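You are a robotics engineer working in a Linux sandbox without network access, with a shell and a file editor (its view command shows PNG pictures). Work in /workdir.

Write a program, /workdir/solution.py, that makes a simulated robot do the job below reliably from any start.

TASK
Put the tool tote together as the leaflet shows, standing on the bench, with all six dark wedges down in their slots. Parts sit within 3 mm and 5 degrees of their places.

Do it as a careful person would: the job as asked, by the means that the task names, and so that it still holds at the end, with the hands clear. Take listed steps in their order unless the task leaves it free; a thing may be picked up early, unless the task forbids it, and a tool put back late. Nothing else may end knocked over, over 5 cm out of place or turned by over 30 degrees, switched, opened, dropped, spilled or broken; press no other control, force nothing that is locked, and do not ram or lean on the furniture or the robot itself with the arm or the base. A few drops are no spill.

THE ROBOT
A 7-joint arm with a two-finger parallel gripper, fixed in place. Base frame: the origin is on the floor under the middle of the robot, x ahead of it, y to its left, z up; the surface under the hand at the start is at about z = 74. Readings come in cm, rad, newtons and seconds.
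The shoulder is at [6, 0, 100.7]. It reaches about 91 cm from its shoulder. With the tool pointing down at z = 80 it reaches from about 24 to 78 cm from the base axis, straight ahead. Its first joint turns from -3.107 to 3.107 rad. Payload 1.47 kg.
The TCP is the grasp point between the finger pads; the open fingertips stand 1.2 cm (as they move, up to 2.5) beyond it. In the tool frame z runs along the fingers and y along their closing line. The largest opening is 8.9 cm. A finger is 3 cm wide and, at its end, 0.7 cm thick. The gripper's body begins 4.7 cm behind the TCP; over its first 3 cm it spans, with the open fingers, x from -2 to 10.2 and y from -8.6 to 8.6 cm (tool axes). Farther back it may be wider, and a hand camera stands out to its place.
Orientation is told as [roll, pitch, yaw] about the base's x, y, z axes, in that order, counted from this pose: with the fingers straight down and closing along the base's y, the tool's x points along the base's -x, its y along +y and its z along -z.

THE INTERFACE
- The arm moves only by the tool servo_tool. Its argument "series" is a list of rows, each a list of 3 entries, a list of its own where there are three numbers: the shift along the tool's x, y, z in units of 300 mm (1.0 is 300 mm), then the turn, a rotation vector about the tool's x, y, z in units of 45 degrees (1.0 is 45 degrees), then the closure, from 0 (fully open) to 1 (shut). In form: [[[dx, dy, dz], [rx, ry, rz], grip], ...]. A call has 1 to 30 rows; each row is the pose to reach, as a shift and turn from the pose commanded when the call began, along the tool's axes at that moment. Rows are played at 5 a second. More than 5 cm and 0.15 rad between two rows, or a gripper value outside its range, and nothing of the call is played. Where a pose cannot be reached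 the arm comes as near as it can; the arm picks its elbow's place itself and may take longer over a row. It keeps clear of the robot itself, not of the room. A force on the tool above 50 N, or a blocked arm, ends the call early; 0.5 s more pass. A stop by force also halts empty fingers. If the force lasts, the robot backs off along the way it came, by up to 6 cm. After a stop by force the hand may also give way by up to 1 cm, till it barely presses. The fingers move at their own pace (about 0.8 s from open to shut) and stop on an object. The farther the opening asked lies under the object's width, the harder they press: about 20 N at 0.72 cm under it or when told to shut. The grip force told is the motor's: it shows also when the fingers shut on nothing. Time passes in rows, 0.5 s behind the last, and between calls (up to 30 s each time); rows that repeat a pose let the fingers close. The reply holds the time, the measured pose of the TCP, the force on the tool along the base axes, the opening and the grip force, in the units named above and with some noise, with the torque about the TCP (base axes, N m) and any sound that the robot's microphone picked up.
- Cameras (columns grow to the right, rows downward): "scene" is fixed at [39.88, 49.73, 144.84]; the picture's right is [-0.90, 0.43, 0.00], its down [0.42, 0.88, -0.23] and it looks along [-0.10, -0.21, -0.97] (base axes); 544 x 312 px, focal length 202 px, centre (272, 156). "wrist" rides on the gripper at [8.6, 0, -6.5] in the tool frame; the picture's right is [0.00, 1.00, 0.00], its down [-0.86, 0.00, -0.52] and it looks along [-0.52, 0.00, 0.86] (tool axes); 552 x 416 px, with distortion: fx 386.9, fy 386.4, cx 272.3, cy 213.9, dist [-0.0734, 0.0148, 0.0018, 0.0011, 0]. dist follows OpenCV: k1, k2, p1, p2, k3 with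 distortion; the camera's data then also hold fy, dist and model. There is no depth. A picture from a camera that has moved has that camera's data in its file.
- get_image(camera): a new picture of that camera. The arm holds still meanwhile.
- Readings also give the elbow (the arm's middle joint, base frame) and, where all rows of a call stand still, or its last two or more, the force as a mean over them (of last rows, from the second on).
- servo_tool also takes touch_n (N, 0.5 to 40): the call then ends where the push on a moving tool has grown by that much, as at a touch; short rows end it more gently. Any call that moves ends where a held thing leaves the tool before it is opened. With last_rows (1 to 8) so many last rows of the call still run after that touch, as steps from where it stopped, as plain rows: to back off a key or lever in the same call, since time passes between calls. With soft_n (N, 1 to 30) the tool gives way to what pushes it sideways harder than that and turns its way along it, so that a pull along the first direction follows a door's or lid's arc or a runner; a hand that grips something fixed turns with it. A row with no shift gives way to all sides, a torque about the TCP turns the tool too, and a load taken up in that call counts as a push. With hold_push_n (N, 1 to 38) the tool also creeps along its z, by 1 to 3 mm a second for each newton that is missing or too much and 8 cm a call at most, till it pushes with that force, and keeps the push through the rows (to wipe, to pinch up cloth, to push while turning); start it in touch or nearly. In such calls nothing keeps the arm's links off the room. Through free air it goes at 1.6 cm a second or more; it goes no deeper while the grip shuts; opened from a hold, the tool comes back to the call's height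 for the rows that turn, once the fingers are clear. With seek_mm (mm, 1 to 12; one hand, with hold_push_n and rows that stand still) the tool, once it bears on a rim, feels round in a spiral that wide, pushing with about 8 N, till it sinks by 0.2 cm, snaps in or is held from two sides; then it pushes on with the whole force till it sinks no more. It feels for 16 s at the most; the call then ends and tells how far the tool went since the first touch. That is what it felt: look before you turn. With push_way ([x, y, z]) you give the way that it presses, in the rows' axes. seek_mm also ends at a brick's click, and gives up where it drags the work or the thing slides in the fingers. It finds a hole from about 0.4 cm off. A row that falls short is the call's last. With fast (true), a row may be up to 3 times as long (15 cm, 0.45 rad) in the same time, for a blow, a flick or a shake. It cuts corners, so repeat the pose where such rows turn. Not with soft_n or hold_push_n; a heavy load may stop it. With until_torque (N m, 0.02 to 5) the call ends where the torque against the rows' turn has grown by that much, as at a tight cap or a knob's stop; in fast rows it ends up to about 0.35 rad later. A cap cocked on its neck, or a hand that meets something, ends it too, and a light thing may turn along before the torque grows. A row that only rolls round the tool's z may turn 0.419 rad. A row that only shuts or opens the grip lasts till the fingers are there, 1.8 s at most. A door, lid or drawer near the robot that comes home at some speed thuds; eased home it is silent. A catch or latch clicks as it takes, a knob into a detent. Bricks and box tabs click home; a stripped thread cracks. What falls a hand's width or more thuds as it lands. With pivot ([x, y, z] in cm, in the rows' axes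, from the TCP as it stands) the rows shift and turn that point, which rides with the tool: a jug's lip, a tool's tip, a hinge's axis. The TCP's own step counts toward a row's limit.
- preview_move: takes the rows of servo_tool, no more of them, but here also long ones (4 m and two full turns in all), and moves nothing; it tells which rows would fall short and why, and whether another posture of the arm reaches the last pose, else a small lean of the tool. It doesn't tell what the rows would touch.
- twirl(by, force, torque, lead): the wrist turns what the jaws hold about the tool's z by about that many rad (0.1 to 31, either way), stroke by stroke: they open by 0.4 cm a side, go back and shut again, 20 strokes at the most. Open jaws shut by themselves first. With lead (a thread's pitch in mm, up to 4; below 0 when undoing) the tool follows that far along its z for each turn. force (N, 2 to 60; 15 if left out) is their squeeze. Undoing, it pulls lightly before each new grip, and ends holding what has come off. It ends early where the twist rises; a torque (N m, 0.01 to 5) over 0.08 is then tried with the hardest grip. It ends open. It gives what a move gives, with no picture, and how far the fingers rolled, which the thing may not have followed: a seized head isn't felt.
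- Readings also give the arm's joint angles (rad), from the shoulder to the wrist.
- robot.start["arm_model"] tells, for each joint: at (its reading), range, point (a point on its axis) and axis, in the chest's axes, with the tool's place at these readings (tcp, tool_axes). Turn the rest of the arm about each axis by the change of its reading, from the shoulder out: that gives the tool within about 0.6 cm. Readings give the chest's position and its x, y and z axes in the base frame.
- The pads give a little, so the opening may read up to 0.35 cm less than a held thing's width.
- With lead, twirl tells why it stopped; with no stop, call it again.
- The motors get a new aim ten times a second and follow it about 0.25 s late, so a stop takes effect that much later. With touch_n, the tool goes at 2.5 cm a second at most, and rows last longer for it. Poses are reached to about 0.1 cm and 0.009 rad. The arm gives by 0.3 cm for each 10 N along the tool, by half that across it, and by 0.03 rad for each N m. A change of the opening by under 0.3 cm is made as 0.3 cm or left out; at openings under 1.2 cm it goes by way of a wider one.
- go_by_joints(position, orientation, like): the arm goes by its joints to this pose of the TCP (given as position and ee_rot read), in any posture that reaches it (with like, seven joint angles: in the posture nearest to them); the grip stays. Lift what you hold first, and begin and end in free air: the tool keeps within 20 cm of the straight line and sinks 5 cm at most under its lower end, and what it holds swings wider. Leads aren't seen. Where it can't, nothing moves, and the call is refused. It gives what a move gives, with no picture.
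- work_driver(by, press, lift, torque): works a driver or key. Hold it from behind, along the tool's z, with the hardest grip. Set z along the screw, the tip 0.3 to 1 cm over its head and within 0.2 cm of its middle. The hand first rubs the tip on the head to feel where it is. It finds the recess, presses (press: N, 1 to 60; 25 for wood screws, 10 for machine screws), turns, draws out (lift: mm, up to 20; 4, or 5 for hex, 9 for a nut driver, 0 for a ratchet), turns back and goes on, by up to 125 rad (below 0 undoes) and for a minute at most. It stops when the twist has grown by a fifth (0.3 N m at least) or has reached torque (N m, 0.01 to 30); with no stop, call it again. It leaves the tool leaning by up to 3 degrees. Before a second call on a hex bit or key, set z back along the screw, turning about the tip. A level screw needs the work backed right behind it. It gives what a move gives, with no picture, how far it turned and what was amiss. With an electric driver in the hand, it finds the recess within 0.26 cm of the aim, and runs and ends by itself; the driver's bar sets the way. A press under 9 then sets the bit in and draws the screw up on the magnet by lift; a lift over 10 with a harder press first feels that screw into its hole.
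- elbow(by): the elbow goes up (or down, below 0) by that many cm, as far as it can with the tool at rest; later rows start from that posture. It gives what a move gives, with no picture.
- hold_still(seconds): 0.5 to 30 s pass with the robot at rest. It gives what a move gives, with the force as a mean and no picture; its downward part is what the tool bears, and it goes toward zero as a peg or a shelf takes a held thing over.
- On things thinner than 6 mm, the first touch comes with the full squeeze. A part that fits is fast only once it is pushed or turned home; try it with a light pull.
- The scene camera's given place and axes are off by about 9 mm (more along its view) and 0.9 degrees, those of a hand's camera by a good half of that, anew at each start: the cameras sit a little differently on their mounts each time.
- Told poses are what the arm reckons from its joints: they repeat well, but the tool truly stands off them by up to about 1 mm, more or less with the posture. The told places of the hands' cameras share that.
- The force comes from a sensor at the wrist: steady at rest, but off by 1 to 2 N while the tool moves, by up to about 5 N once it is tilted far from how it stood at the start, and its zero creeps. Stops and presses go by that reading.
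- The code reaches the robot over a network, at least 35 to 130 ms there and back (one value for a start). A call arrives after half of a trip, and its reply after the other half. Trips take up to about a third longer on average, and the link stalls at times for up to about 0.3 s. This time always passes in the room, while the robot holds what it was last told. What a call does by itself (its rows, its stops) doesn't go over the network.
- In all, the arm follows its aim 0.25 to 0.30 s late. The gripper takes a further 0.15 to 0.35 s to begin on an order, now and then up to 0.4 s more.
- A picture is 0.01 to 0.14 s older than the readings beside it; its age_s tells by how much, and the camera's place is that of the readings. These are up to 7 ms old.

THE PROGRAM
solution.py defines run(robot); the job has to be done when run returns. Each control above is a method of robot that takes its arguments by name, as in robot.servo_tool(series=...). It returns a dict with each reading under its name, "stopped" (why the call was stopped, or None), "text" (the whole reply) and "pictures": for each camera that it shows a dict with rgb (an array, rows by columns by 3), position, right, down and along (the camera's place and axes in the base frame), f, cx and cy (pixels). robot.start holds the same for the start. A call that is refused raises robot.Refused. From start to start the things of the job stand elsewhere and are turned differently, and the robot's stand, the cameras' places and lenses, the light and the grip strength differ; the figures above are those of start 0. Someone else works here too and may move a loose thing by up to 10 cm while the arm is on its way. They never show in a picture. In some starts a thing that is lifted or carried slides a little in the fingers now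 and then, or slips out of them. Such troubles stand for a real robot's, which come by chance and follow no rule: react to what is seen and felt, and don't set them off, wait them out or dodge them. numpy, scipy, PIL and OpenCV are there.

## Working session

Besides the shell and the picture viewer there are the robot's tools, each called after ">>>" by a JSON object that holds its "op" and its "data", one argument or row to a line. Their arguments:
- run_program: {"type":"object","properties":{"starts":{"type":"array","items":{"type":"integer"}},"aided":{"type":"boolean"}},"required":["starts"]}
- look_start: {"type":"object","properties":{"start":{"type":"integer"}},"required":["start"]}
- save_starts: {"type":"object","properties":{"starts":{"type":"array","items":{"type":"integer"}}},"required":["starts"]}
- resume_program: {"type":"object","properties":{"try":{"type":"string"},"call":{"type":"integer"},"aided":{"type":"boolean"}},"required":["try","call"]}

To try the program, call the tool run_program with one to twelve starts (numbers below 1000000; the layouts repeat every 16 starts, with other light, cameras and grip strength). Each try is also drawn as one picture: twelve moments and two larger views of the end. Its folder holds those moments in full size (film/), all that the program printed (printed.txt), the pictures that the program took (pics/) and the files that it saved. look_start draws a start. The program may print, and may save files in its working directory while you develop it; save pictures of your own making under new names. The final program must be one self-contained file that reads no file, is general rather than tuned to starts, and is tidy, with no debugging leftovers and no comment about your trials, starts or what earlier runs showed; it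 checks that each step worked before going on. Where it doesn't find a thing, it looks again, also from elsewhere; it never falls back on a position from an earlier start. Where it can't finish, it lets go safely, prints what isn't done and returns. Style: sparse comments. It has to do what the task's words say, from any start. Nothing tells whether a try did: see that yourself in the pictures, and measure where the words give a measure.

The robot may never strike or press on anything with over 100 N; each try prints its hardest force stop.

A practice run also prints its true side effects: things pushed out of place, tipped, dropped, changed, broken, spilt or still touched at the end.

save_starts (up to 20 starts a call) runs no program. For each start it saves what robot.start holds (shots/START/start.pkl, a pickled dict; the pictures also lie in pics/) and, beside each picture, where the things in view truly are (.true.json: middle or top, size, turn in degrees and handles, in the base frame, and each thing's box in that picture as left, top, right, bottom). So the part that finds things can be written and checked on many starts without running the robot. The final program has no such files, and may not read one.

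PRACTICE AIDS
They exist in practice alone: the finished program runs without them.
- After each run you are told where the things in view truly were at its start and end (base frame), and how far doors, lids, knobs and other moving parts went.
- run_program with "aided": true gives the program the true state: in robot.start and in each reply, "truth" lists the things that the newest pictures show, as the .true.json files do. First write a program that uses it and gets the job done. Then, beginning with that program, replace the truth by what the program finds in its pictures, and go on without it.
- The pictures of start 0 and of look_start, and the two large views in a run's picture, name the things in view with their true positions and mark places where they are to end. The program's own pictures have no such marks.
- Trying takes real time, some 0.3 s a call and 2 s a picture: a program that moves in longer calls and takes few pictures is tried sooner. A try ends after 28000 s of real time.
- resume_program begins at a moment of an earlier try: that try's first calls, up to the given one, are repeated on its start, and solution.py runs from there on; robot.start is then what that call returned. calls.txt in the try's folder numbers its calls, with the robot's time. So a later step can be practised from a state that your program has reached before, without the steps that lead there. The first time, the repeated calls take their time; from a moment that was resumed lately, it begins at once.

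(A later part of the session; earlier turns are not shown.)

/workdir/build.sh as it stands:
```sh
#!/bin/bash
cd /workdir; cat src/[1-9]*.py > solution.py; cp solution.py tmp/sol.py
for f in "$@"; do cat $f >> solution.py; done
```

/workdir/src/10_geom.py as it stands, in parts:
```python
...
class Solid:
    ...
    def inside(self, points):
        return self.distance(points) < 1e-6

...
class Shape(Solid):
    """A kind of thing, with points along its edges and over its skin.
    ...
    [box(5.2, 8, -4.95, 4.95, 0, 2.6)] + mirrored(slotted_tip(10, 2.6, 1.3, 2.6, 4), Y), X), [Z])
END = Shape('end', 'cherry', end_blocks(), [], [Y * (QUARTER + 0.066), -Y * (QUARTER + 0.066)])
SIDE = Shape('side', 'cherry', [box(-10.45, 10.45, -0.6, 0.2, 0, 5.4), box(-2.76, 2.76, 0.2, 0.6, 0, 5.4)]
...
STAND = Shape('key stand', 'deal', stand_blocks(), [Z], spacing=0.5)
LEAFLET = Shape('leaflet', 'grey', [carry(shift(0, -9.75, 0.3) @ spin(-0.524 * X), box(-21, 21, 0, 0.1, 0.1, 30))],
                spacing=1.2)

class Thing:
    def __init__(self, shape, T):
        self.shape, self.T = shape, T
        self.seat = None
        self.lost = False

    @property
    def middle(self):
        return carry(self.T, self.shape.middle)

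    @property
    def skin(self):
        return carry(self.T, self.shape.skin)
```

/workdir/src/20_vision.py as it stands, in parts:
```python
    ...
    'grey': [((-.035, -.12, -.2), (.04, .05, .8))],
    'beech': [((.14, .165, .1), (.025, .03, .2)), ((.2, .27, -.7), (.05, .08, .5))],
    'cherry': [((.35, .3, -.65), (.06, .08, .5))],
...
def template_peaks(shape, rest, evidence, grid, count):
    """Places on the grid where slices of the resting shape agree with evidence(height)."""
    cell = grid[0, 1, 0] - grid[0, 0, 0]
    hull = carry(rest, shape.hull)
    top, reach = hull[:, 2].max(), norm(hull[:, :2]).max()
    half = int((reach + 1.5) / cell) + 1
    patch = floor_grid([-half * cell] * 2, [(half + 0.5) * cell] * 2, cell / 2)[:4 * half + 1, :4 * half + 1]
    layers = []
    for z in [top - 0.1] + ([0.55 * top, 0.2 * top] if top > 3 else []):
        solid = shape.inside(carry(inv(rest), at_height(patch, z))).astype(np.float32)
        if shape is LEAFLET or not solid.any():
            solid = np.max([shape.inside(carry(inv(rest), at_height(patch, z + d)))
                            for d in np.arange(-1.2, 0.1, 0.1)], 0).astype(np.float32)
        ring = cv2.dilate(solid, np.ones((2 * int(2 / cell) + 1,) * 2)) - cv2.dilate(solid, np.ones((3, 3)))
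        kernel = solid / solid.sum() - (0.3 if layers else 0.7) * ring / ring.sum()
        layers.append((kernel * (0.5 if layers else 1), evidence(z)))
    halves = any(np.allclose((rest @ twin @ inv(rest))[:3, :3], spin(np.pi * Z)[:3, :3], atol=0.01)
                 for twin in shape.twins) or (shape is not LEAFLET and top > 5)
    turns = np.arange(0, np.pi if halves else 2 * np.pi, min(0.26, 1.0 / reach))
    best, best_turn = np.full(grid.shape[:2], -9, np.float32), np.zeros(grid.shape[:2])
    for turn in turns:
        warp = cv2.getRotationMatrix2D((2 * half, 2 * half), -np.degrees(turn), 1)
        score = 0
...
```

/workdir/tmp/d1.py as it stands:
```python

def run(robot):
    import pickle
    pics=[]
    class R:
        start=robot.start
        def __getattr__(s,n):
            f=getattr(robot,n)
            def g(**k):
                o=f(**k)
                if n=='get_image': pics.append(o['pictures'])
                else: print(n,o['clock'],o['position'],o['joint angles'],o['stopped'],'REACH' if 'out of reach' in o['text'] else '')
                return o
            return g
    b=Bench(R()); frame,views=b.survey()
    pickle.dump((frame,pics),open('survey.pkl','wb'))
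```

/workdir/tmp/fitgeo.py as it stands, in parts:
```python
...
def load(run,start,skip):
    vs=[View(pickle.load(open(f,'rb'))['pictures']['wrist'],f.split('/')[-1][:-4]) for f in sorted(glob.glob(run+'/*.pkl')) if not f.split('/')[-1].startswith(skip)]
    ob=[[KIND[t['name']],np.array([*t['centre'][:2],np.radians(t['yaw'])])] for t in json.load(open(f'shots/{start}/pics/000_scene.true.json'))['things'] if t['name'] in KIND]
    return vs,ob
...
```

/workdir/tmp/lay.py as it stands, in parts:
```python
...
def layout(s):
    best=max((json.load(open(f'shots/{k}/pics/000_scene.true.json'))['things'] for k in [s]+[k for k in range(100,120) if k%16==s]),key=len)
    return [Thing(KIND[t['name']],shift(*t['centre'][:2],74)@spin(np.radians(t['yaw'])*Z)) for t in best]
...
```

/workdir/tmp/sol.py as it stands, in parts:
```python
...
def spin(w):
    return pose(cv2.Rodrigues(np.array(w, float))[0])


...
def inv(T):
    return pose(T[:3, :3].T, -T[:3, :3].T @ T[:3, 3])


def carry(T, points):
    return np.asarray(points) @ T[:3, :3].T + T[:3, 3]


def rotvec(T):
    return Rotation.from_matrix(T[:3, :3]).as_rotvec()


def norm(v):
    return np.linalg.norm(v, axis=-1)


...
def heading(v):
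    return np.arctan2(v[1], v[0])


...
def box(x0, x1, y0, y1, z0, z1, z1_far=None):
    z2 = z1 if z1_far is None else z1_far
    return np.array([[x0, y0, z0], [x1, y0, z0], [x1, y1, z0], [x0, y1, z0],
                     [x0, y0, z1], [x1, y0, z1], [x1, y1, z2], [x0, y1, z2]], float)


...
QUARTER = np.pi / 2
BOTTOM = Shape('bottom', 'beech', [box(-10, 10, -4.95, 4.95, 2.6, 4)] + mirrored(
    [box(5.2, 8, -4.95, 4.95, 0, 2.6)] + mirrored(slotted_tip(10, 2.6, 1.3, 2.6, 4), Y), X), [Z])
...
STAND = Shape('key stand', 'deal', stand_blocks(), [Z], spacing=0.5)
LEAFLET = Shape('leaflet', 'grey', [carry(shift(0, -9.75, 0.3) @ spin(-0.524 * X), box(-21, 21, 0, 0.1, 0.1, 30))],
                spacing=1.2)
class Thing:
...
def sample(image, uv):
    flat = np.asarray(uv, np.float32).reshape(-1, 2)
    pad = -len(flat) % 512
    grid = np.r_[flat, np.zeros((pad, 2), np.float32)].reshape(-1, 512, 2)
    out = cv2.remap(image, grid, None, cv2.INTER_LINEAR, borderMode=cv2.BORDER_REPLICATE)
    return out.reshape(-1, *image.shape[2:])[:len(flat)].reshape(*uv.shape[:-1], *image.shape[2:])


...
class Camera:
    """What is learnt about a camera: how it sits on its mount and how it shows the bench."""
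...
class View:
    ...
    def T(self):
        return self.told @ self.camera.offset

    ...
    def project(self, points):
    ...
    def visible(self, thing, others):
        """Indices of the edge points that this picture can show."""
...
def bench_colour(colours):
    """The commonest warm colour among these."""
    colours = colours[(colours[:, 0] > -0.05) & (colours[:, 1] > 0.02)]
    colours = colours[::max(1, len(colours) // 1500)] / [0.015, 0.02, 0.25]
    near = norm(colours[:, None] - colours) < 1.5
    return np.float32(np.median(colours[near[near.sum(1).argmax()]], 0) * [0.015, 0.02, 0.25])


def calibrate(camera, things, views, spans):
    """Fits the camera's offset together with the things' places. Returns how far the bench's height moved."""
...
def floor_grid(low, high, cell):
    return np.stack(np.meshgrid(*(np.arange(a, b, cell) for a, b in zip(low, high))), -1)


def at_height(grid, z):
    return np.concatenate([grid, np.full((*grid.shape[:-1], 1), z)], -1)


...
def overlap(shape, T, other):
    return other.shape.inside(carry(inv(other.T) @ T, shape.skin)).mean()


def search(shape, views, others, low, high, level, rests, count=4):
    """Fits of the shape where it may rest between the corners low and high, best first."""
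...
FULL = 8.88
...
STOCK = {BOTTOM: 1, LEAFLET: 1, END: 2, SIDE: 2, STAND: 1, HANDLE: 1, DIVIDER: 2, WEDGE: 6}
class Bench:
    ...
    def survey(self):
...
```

```bash
cd /workdir && cat > tmp/showsurvey.py <<'E'
import sys,pickle,numpy as np,cv2
frame,pics=pickle.load(open(sys.argv[1],'rb'))
ims=[np.asarray(p['wrist']['rgb'])[...,::-1] for p in pics if 'wrist' in p]
while len(ims)%3: ims.append(ims[0]*0)
cv2.imwrite('tmp/v.png',np.vstack([np.hstack(ims[i:i+3]) for i in range(0,len(ims),3)]))
E
python3 tmp/showsurvey.py runs/014_start0/survey.pkl; ls runs/014_start0; cat runs/014_start0/printed.txt | head -40
```

```text
calls.txt
film
film.png
pics
printed.txt
solution.py
survey.pkl
servo_tool 0.8 [42.48, 18.38, 109.16] [1.403, -0.353, -0.77, 1.925, -0.244, 1.477, -2.456] None 
go_by_joints 2.9 [39.28, 25.66, 109.01] [0.646, -0.197, 0.01, 1.899, 0.002, 1.438, -2.246] None 
servo_tool 6.6 [38.8, 36.75, 105.09] [0.745, -0.051, 0.19, 1.899, -0.232, 1.192, -1.96] None 
servo_tool 11.1 [55.8, 20.58, 110.53] [0.424, 0.23, -0.033, 1.356, -0.002, 1.55, -2.283] None 
servo_tool 15.6 [60.66, 13.31, 105.68] [0.291, 0.265, -0.171, 1.477, 0.272, 1.386, -1.497] None 
servo_tool 20.5 [48.86, 40.41, 105.63] [0.672, 0.323, 0.005, 1.401, 0.213, 1.346, -1.239] None 
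servo_tool 26.2 [45.15, 30.43, 106.27] [0.661, -0.262, 0.012, 2.197, -0.051, 0.768, 0.115] None 
servo_tool 27.0 [45.15, 30.44, 106.26] [0.661, -0.262, 0.012, 2.197, -0.051, 0.768, 0.115] None 
servo_tool 32.5 [55.77, 30.91, 105.67] [0.635, 0.319, 0.005, 1.403, -0.22, 1.358, 1.292] None 
servo_tool 37.5 [33.57, 50.5, 105.7] [0.99, 0.328, 0.216, 1.388, -0.295, 1.428, 1.55] None 
servo_tool 42.0 [39.08, 43.66, 110.55] [0.871, 0.269, 0.065, 1.304, -0.016, 1.567, 2.342] None 
servo_tool 46.5 [49.19, 22.53, 105.12] [0.543, -0.084, -0.152, 1.936, 0.223, 1.166, 2.03] None 
```

View /workdir/tmp/v.png

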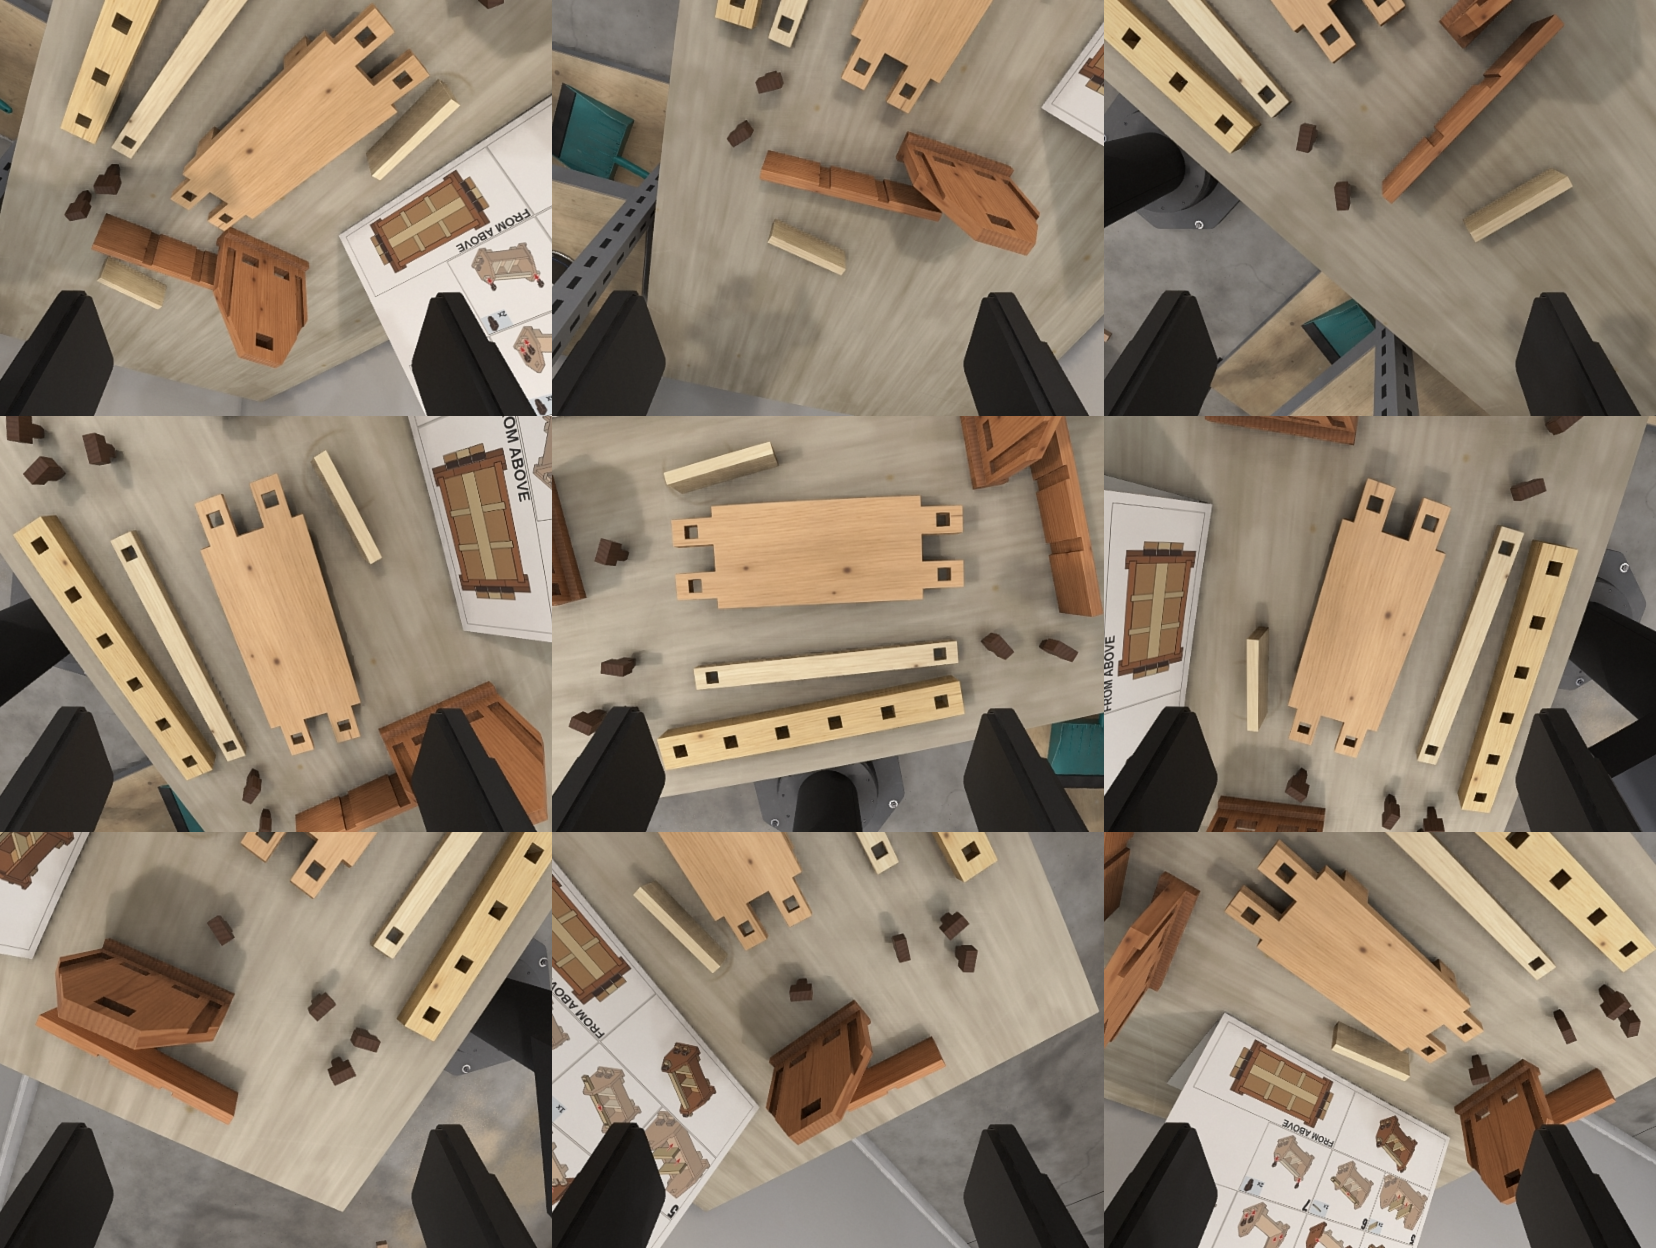

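View /workdir/start0/pics/000_scene.png

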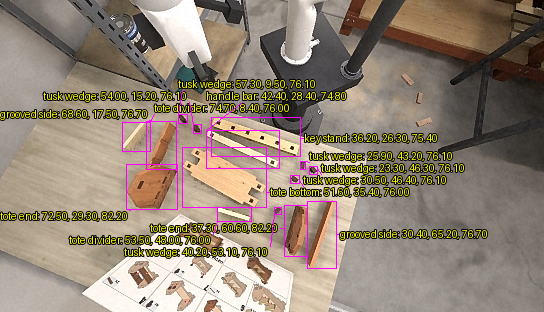

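```bash
cd /workdir && ./build.sh tmp/d1.py && cat > tmp/t3.py <<'E'
from sol import *
from lay import layout
import pickle,sys,time
def load(path):
    frame,pics=pickle.load(open(path,'rb'))
    cam=Camera()
    views=[View(p['wrist'],cam,FULL) for p in pics if 'wrist' in p]
    return frame,cam,views
def draw(views,things,name='tmp/v.png',cols=3):
    ims=[]
    for v in views:
        im=v.image[...,::-1].astype(np.uint8).copy()
        for t in things:
            i=v.visible(t,things)
            for p in v.project(carry(t.T,t.shape.edges[i]))[0].round().astype(int): im[p[1],p[0]]=(0,255,0) if t.shape.tone!='cherry' else (255,255,0)
        ims.append(im)
    while len(ims)%cols: ims.append(ims[0]*0)
    cv2.imwrite(name,np.vstack([np.hstack(ims[i:i+cols]) for i in range(0,len(ims),cols)]))
def err(t,truth):
    c=[x for x in truth if x.shape is t.shape]
    if not c: return 'n/a'
    x=min(c,key=lambda x:norm(x.middle-t.middle))
    a=min(norm(rotvec(inv(x.T@tw)@t.T)) for tw in t.shape.twins)
    return '%s ang %.3f'%((t.middle-x.middle).round(2),a)
if __name__=='__main__':
    s=int(sys.argv[2]); truth=layout(s%16)
    frame,cam,views=load(sys.argv[1]); level=74.
    t0=time.time()
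    grid=carry(frame,at_height(floor_grid((-15,-30),(15,30),1.0),0))
    cols=[]
    for v in views:
        uv,fr=v.project(grid); cols.append(sample(v.colour,uv)[fr])
    cam.bench=bench_colour(np.concatenate(cols)); print(cam.bench)
    c=frame[:2,3]
    fits=search(BOTTOM,views,[],c-30,c+30,level,BOTTOM.rests[:1],2)
    print([(round(f.score,2),f.count) for f in fits],time.time()-t0)
    things=[Thing(BOTTOM,fits[0].T)]; print(err(things[0],truth))
    level+=calibrate(cam,things,views,(16,14,12,10,8,6,5,4,3,2))
    print(level,cam.offset[:3,3],rotvec(cam.offset),err(things[0],truth),time.time()-t0)
    corners=carry(frame,box(-32,42,-50,50,0,0))[:,:2]
    for shape,n in STOCK.items():
        if shape is BOTTOM: continue
        fits=search(shape,views,things,corners.min(0),corners.max(0),level,shape.rests[:1],n+2)
        for f in fits:
            t=Thing(shape,f.T)
            ok=len([x for x in things if x.shape is shape])<n and all(overlap(shape,f.T,o)<.1 for o in things)
            print(shape.name,ok,round(f.score,2),f.count,err(t,truth))
            if ok: things.append(t)
        print(time.time()-t0)
    level+=calibrate(cam,[t for t in things if t.shape is not LEAFLET],views,(4,3,2,2))
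    print(level,cam.offset[:3,3],rotvec(cam.offset),time.time()-t0)
    for t in things: print(t.shape.name,err(t,truth))
    draw(views,things)
E
python3 tmp/t3.py runs/014_start0/survey.pkl 0
```

```text
[0.08016249 0.13129029 5.0052786 ]
[(np.float64(0.36), np.int64(2177)), (np.float64(0.14), np.int64(2085))] 2.5358669757843018
[ 0.44 -0.26 -0.02] ang 0.008
74.02255806872913 [0.46725105 0.12502764 0.30434821] [-0.00932301 -0.01228525 -0.00064035] [0.03 0.03 0.01] ang 0.005 3.211507797241211
leaflet True 0.61 113 n/a
leaflet False 0.56 115 n/a
leaflet False 0.05 72 n/a
4.15959095954895
end True 0.92 972 [-0.08  0.07 -0.02] ang 0.004
end True 0.89 1285 [-0.03  0.14  0.03] ang 0.001
end False 0.18 1420 [-2.22 -0.48  0.02] ang 0.123
end False 0.1 1168 [ 2.42 -0.5   0.02] ang 1.835
6.667740106582642
side True 0.93 869 [0.02 0.1  0.01] ang 0.001
side True 0.89 317 [-0.   0.1 -0. ] ang 0.002
side False 0.57 793 [-2.52 -2.72  0.01] ang 3.141
side False 0.54 774 [2.23 2.55 0.02] ang 0.001
9.012400388717651
key stand True 0.91 983 [0.03 0.08 0.01] ang 0.002
key stand False 0.73 902 [-3.94  4.04  0.02] ang 0.002
key stand False 0.66 989 [ 3.98 -3.86  0.02] ang 0.002
10.164705753326416
handle bar True 0.75 1321 [ 0.01  0.04 -0.  ] ang 0.004
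handle bar False 0.52 1309 [-2.73  3.33  0.  ] ang 0.004
handle bar False 0.51 1307 [ 2.84 -3.37  0.  ] ang 0.004
11.246936798095703
divider True 0.87 619 [-0.02  0.05  0.02] ang 0.007
divider True 0.76 305 [-0.02  0.05  0.02] ang 0.003
divider False 0.55 620 [ 1.17 -1.01  0.02] ang 0.007
divider False 0.53 635 [-1.3   1.19  0.02] ang 0.007
12.43234133720398
wedge True 0.92 347 [0.   0.05 0.01] ang 0.006
wedge True 0.91 394 [0.07 0.05 0.02] ang 0.002
wedge True 0.91 389 [0.05 0.   0.02] ang 0.016
wedge True 0.89 306 [-0.04  0.04  0.01] ang 0.004
wedge True 0.88 352 [0.04 0.07 0.02] ang 0.000
wedge True 0.85 290 [0.01 0.03 0.02] ang 0.033
wedge False 0.36 363 [2.079e+01 9.500e-01 2.000e-02] ang 0.453
wedge False 0.21 341 [27.94 -7.65  0.03] ang 0.294
14.22379207611084
74.00914483356601 [0.45935967 0.07002122 0.31164126] [-0.01051236 -0.0120552  -0.00039896] 16.03292226791382
bottom [ 0.04  0.04 -0.01] ang 0.005
leaflet n/a
end [-0.08  0.07 -0.03] ang 0.004
end [-0.02  0.14  0.01] ang 0.001
side [0.03 0.1  0.  ] ang 0.001
side [-0.    0.1  -0.01] ang 0.004
key stand [ 0.02  0.08 -0.  ] ang 0.002
handle bar [ 0.01  0.04 -0.02] ang 0.004
divider [-0.02  0.05  0.01] ang 0.007
divider [-0.01  0.05  0.  ] ang 0.003
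wedge [ 0.    0.05 -0.  ] ang 0.004
wedge [0.08 0.05 0.01] ang 0.001
wedge [0.05 0.01 0.01] ang 0.014
wedge [-0.04  0.05  0.  ] ang 0.007
wedge [0.05 0.07 0.01] ang 0.000
wedge [0.01 0.03 0.  ] ang 0.026
```

View /workdir/tmp/v.png

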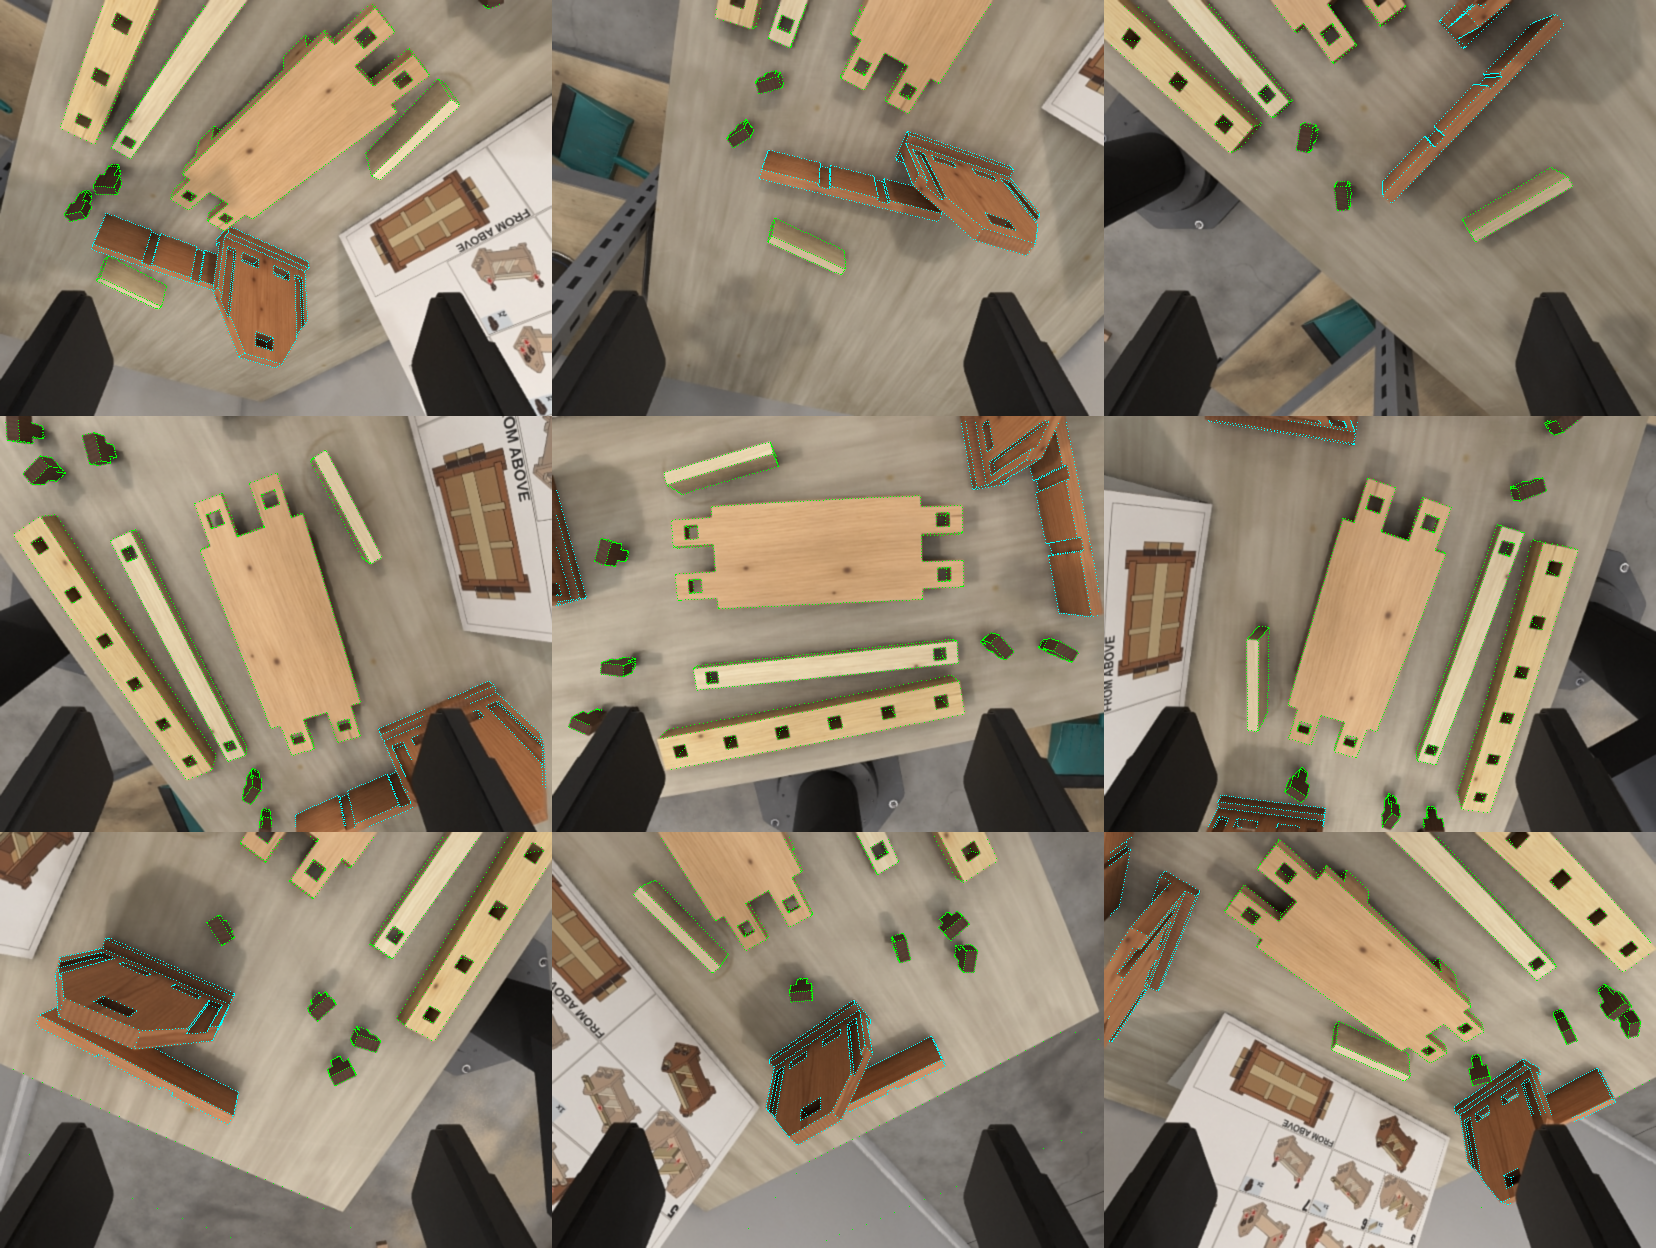

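```bash
cd /workdir && sed -i "s#draw(views,things)\$#draw(views,things,'tmp/v2.png')#" tmp/t3.py && python3 tmp/t3.py runs/014_start6/survey.pkl 6 | head -45
```

```text
[0.05663284 0.10720605 5.0850143 ]
[(np.float64(0.22), np.int64(2381)), (np.float64(0.09), np.int64(2289))] 2.698476552963257
[-0.41 -0.18 -0.01] ang 0.025
73.92454267724884 [ 0.49785089  0.02897661 -0.34840776] [ 0.00874709  0.01314835 -0.00728921] [ 0.04 -0.04 -0.08] ang 0.005 3.4628822803497314
leaflet True 0.27 171 [-28.3   23.44  -0.42] ang 1.528
leaflet False 0.09 158 [-19.38  23.95  -0.41] ang 1.606
leaflet False 0.08 97 [-46.82  21.16  -0.41] ang 0.096
4.246606826782227
end True 0.87 1486 [-0.   -0.03 -0.08] ang 0.004
end True 0.84 1612 [ 0.02 -0.02 -0.05] ang 0.005
end False 0.28 1639 [-2.54 -0.58 -0.06] ang 0.006
end False 0.26 1617 [ 1.92  0.72 -0.08] ang 0.178
7.740882873535156
side True 0.92 711 [ 0.02  0.01 -0.06] ang 0.002
side True 0.89 594 [-0.04 -0.08 -0.05] ang 0.002
side False 0.54 612 [ 3.26 -0.51 -0.06] ang 3.140
side False 0.45 696 [-3.42  0.55 -0.05] ang 0.000
9.95460319519043
key stand True 0.85 968 [ 0.02 -0.03 -0.09] ang 0.000
key stand False 0.63 982 [ 0.02  5.56 -0.09] ang 0.000
key stand False 0.62 985 [ 0.02 -5.56 -0.09] ang 0.000
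11.450093507766724
handle bar True 0.85 1390 [ 0.04 -0.02 -0.11] ang 0.003
handle bar False 0.61 1399 [ 0.03 -4.   -0.11] ang 0.003
handle bar False 0.61 1328 [ 0.05  4.67 -0.11] ang 0.002
12.3285493850708
divider True 0.87 642 [ 0.05 -0.02 -0.09] ang 0.005
divider True 0.72 140 [-0.    0.13 -0.08] ang 0.012
divider False 0.58 643 [ 0.3   1.74 -0.09] ang 0.004
divider False 0.58 644 [-0.17 -1.53 -0.09] ang 0.006
13.120142459869385
wedge True 0.89 396 [ 0.02  0.01 -0.08] ang 0.012
wedge True 0.89 401 [ 0.01  0.03 -0.08] ang 0.011
wedge True 0.87 400 [-0.01 -0.04 -0.08] ang 0.015
wedge True 0.85 344 [ 0.   -0.01 -0.07] ang 0.006
wedge True 0.82 329 [-0.   -0.03 -0.07] ang 0.010
wedge True 0.8 308 [ 0.   -0.07 -0.08] ang 0.017
wedge False 0.29 177 [10.98 14.81 -0.08] ang 1.396
wedge False 0.28 388 [ 7.6  -3.61 -0.07] ang 0.743
14.328924179077148
73.93269329380075 [ 0.43715027  0.01337671 -0.34605568] [ 0.00825136  0.01448915 -0.00697287] 16.324828624725342
bottom [ 0.03 -0.05 -0.08] ang 0.005
leaflet [-28.3   23.44  -0.42] ang 1.528
end [-0.01 -0.03 -0.08] ang 0.003
end [ 0.02 -0.02 -0.04] ang 0.004
```

```bash
cd /workdir && cat > tmp/t4.py <<'E'
from sol import *
from lay import layout
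from t3 import load
for s in range(16):
    th=layout(s); b=[t for t in th if t.shape is BOTTOM][0]; T=b.T
    away=T[:2,1]@(T[:3,3]-[6,0,0])[:2]>0
    F=T@spin((QUARTER if away else -QUARTER)*Z)
    out=[]
    for sh in (LEAFLET,STAND):
        for t in th:
            if t.shape is sh:
                D=inv(F)@t.T; out.append('%s %s %.2f'%(sh.name,D[:2,3].round(1),heading(D[:3,0])))
    ext=np.concatenate([carry(inv(F)@t.T,t.shape.hull) for t in th if t.shape is not LEAFLET])
    print(s,F[:2,3].round(0),round(heading(F[:3,0]),2),out,ext.min(0)[:2].round(0),ext.max(0)[:2].round(0))
for p,pts in (('runs/014_start0/survey.pkl',[(0,400,260),(0,500,160),(0,250,405),(7,350,370),(8,200,300),(8,30,330),(6,200,380),(1,520,380),(5,20,300)]),):
    frame,cam,views=load(p)
    for v,x,y in pts: print(v,x,y,(views[v].colour[y,x]-[0.08016249,0.13129029,5.0052786]).round(2))
E
python3 tmp/t4.py; python3 tmp/showsurvey.py runs/014_start6/survey.pkl
```

```text
0 [52. 35.] 0.63 ['key stand [-17.8   1.7] -1.41'] [-22. -36.] [20. 38.]
1 [56. 33.] 0.59 [] [-22. -42.] [23. 35.]
2 [46. 49.] 0.68 ['key stand [-22.2  -7. ] -1.47'] [-26. -57.] [14. 32.]
3 [51. 37.] 0.89 ['key stand [-22.9   5.1] -1.68'] [-26. -33.] [14. 42.]
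4 [44. 39.] 0.44 ['key stand [-21.9 -12.1] -1.22'] [-33. -38.] [28. 30.]
5 [46. 29.] 0.79 ['key stand [-18.8  -0. ] -1.57'] [-21. -37.] [22. 38.]
6 [47.  6.] -0.02 ['leaflet [27.1  8.1] -1.57', 'key stand [-18.  -3.] -1.55'] [-24. -40.] [30. 31.]
7 [49. 42.] 0.72 ['leaflet [18.9  4.7] -1.50', 'key stand [-25.7   1.2] -1.50'] [-29. -32.] [19. 39.]
8 [52. 41.] 0.35 ['key stand [-17.6 -13.2] -1.13'] [-26. -50.] [20. 29.]
9 [53. -9.] 0.47 ['key stand [-20.3  12.8] -2.04'] [-35. -33.] [16. 41.]
10 [40. 40.] 0.93 ['leaflet [29.8 -2.3] -1.62', 'key stand [-16.4   5.6] -1.71'] [-23. -45.] [29. 39.]
11 [42. 33.] 0.73 ['leaflet [31.3  5.8] -1.54', 'key stand [-18.5  -2. ] -1.52'] [-24. -49.] [19. 32.]
12 [45. 37.] 0.58 ['leaflet [20.7 12.2] -1.22', 'key stand [-23.   -6.4] -1.36'] [-29. -48.] [12. 37.]
13 [47. 33.] 0.77 ['key stand [-22.3   2.9] -1.55'] [-24. -42.] [17. 41.]
14 [47. 27.] 0.8 ['leaflet [26.4 -6.6] -1.61', 'key stand [-17.7   2.5] -1.59'] [-21. -32.] [21. 39.]
15 [47. 38.] 0.82 ['key stand [-20.6   5. ] -1.61'] [-26. -37.] [25. 41.]
0 400 260 [ 0.23  0.19 -0.39]
0 500 160 [-0.04 -0.09  0.4 ]
0 250 405 [-0.04 -0.08 -0.15]
7 350 370 [-0.06 -0.12 -0.04]
8 200 300 [-0.05 -0.1   0.03]
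8 30 330 [-0.03 -0.08 -0.08]
6 200 380 [-0.03 -0.08 -0.4 ]
1 520 380 [-0.03 -0.09  0.07]
5 20 300 [-0.05 -0.1   0.32]
```

View /workdir/tmp/v.png

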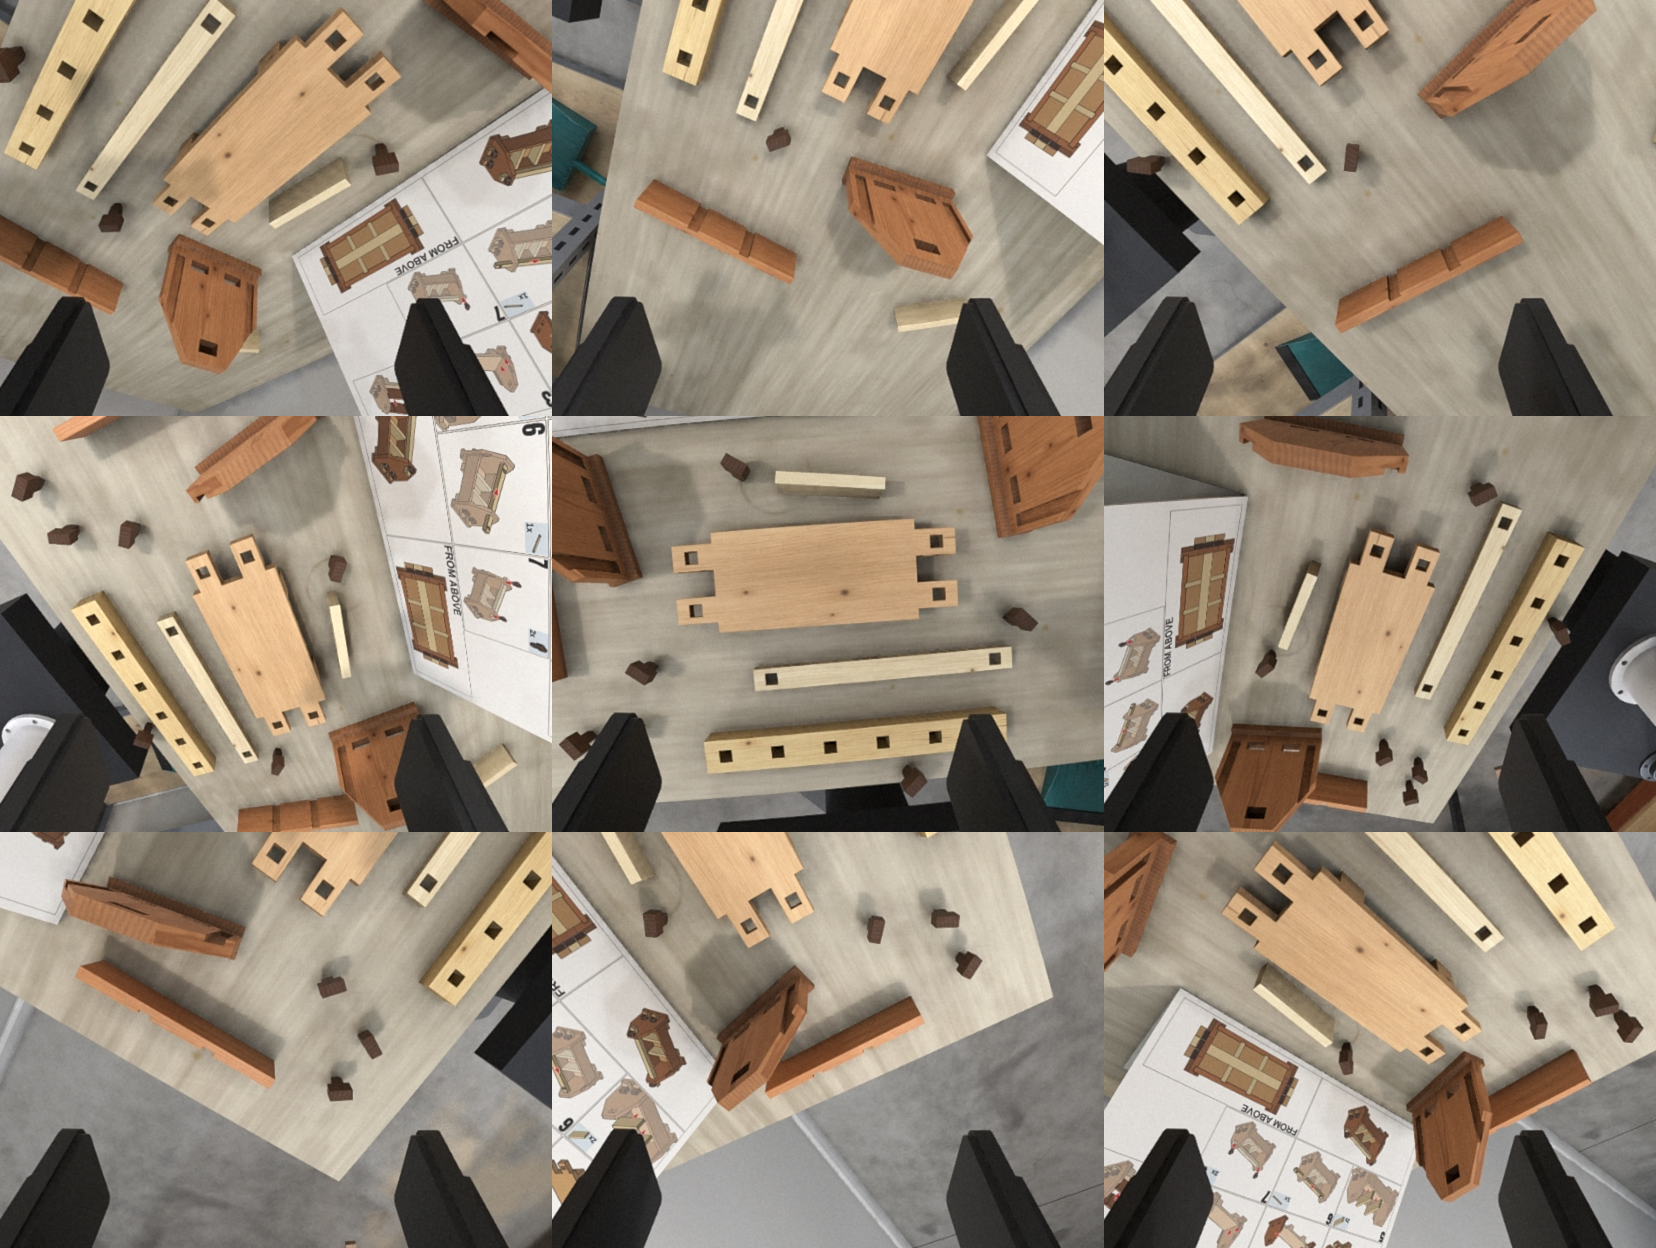

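```bash
cd /workdir && python3 - <<'E'
import re
p='src/10_geom.py'; s=open(p).read()
a=s.index("LEAFLET = Shape"); b=s.index("class Thing")
s=s[:a]+"""LEAFLET = Shape('leaflet', 'paper', [np.r_[box(-21, 21, -9.75, 9.65, 0, 1)[:4], box(-21, 21, 5.4, 5.6, 0, 26.3)[4:]]],
                spacing=1.0)


"""+s[b:]
s=s.replace("[Y * (QUARTER + 0.066), -Y * (QUARTER + 0.066)])","[X * QUARTER, -X * QUARTER, Y * 1.637, Y * -1.637])")
open(p,'w').write(s)
p='src/20_vision.py'; s=open(p).read()
s=s.replace("""    'beech':""","""    'paper': [((-.045, -.1, .33), (.025, .035, .15))],
    'beech':""")
a=s.index("    for z in [top - 0.1]"); b=s.index("        ring = cv2.dilate")
s=s[:a]+"""    for z in [0.5, 4, 8] if shape is LEAFLET else [top - 0.1, 0.55 * top, 0.2 * top][:3 if top > 3 else 1]:
        solid = shape.inside(carry(inv(rest), at_height(patch, z))).astype(np.float32)
        if shape is LEAFLET:
            solid *= ~shape.inside(at_height(patch, z + 2))
"""+s[b:]
s=s.replace("""        kernel = solid / solid.sum() -""","""        if shape is LEAFLET:
            ring *= ~shape.inside(at_height(patch, z))
        kernel = solid / solid.sum() -""")
open(p,'w').write(s)
E
./build.sh tmp/d1.py; for s in 0 6; do python3 tmp/t3.py runs/014_start$s/survey.pkl $s | grep -E "leaflet|^[0-9]" | head -7; done
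```

```text
74.02269291387343 [0.4675799  0.12521199 0.30415373] [-0.00932041 -0.01229342 -0.00064621] [0.03 0.03 0.01] ang 0.005 2.8906149864196777
leaflet True 0.12 243 n/a
leaflet False 0.11 272 n/a
leaflet False 0.09 304 n/a
3.7787842750549316
5.281313180923462
6.42112135887146
73.9247846835521 [ 0.49776786  0.02892282 -0.34855771] [ 0.00874386  0.01315033 -0.00729076] [ 0.03 -0.04 -0.08] ang 0.005 2.1187973022460938
leaflet True 0.17 282 [ 7.79 -8.   -0.07] ang 0.004
leaflet False 0.09 385 [ -0.99 -15.64  -0.07] ang 2.441
leaflet False 0.04 457 [-2.98 -5.68 -0.08] ang 3.140
2.681433916091919
3.9281983375549316
4.662513017654419
```

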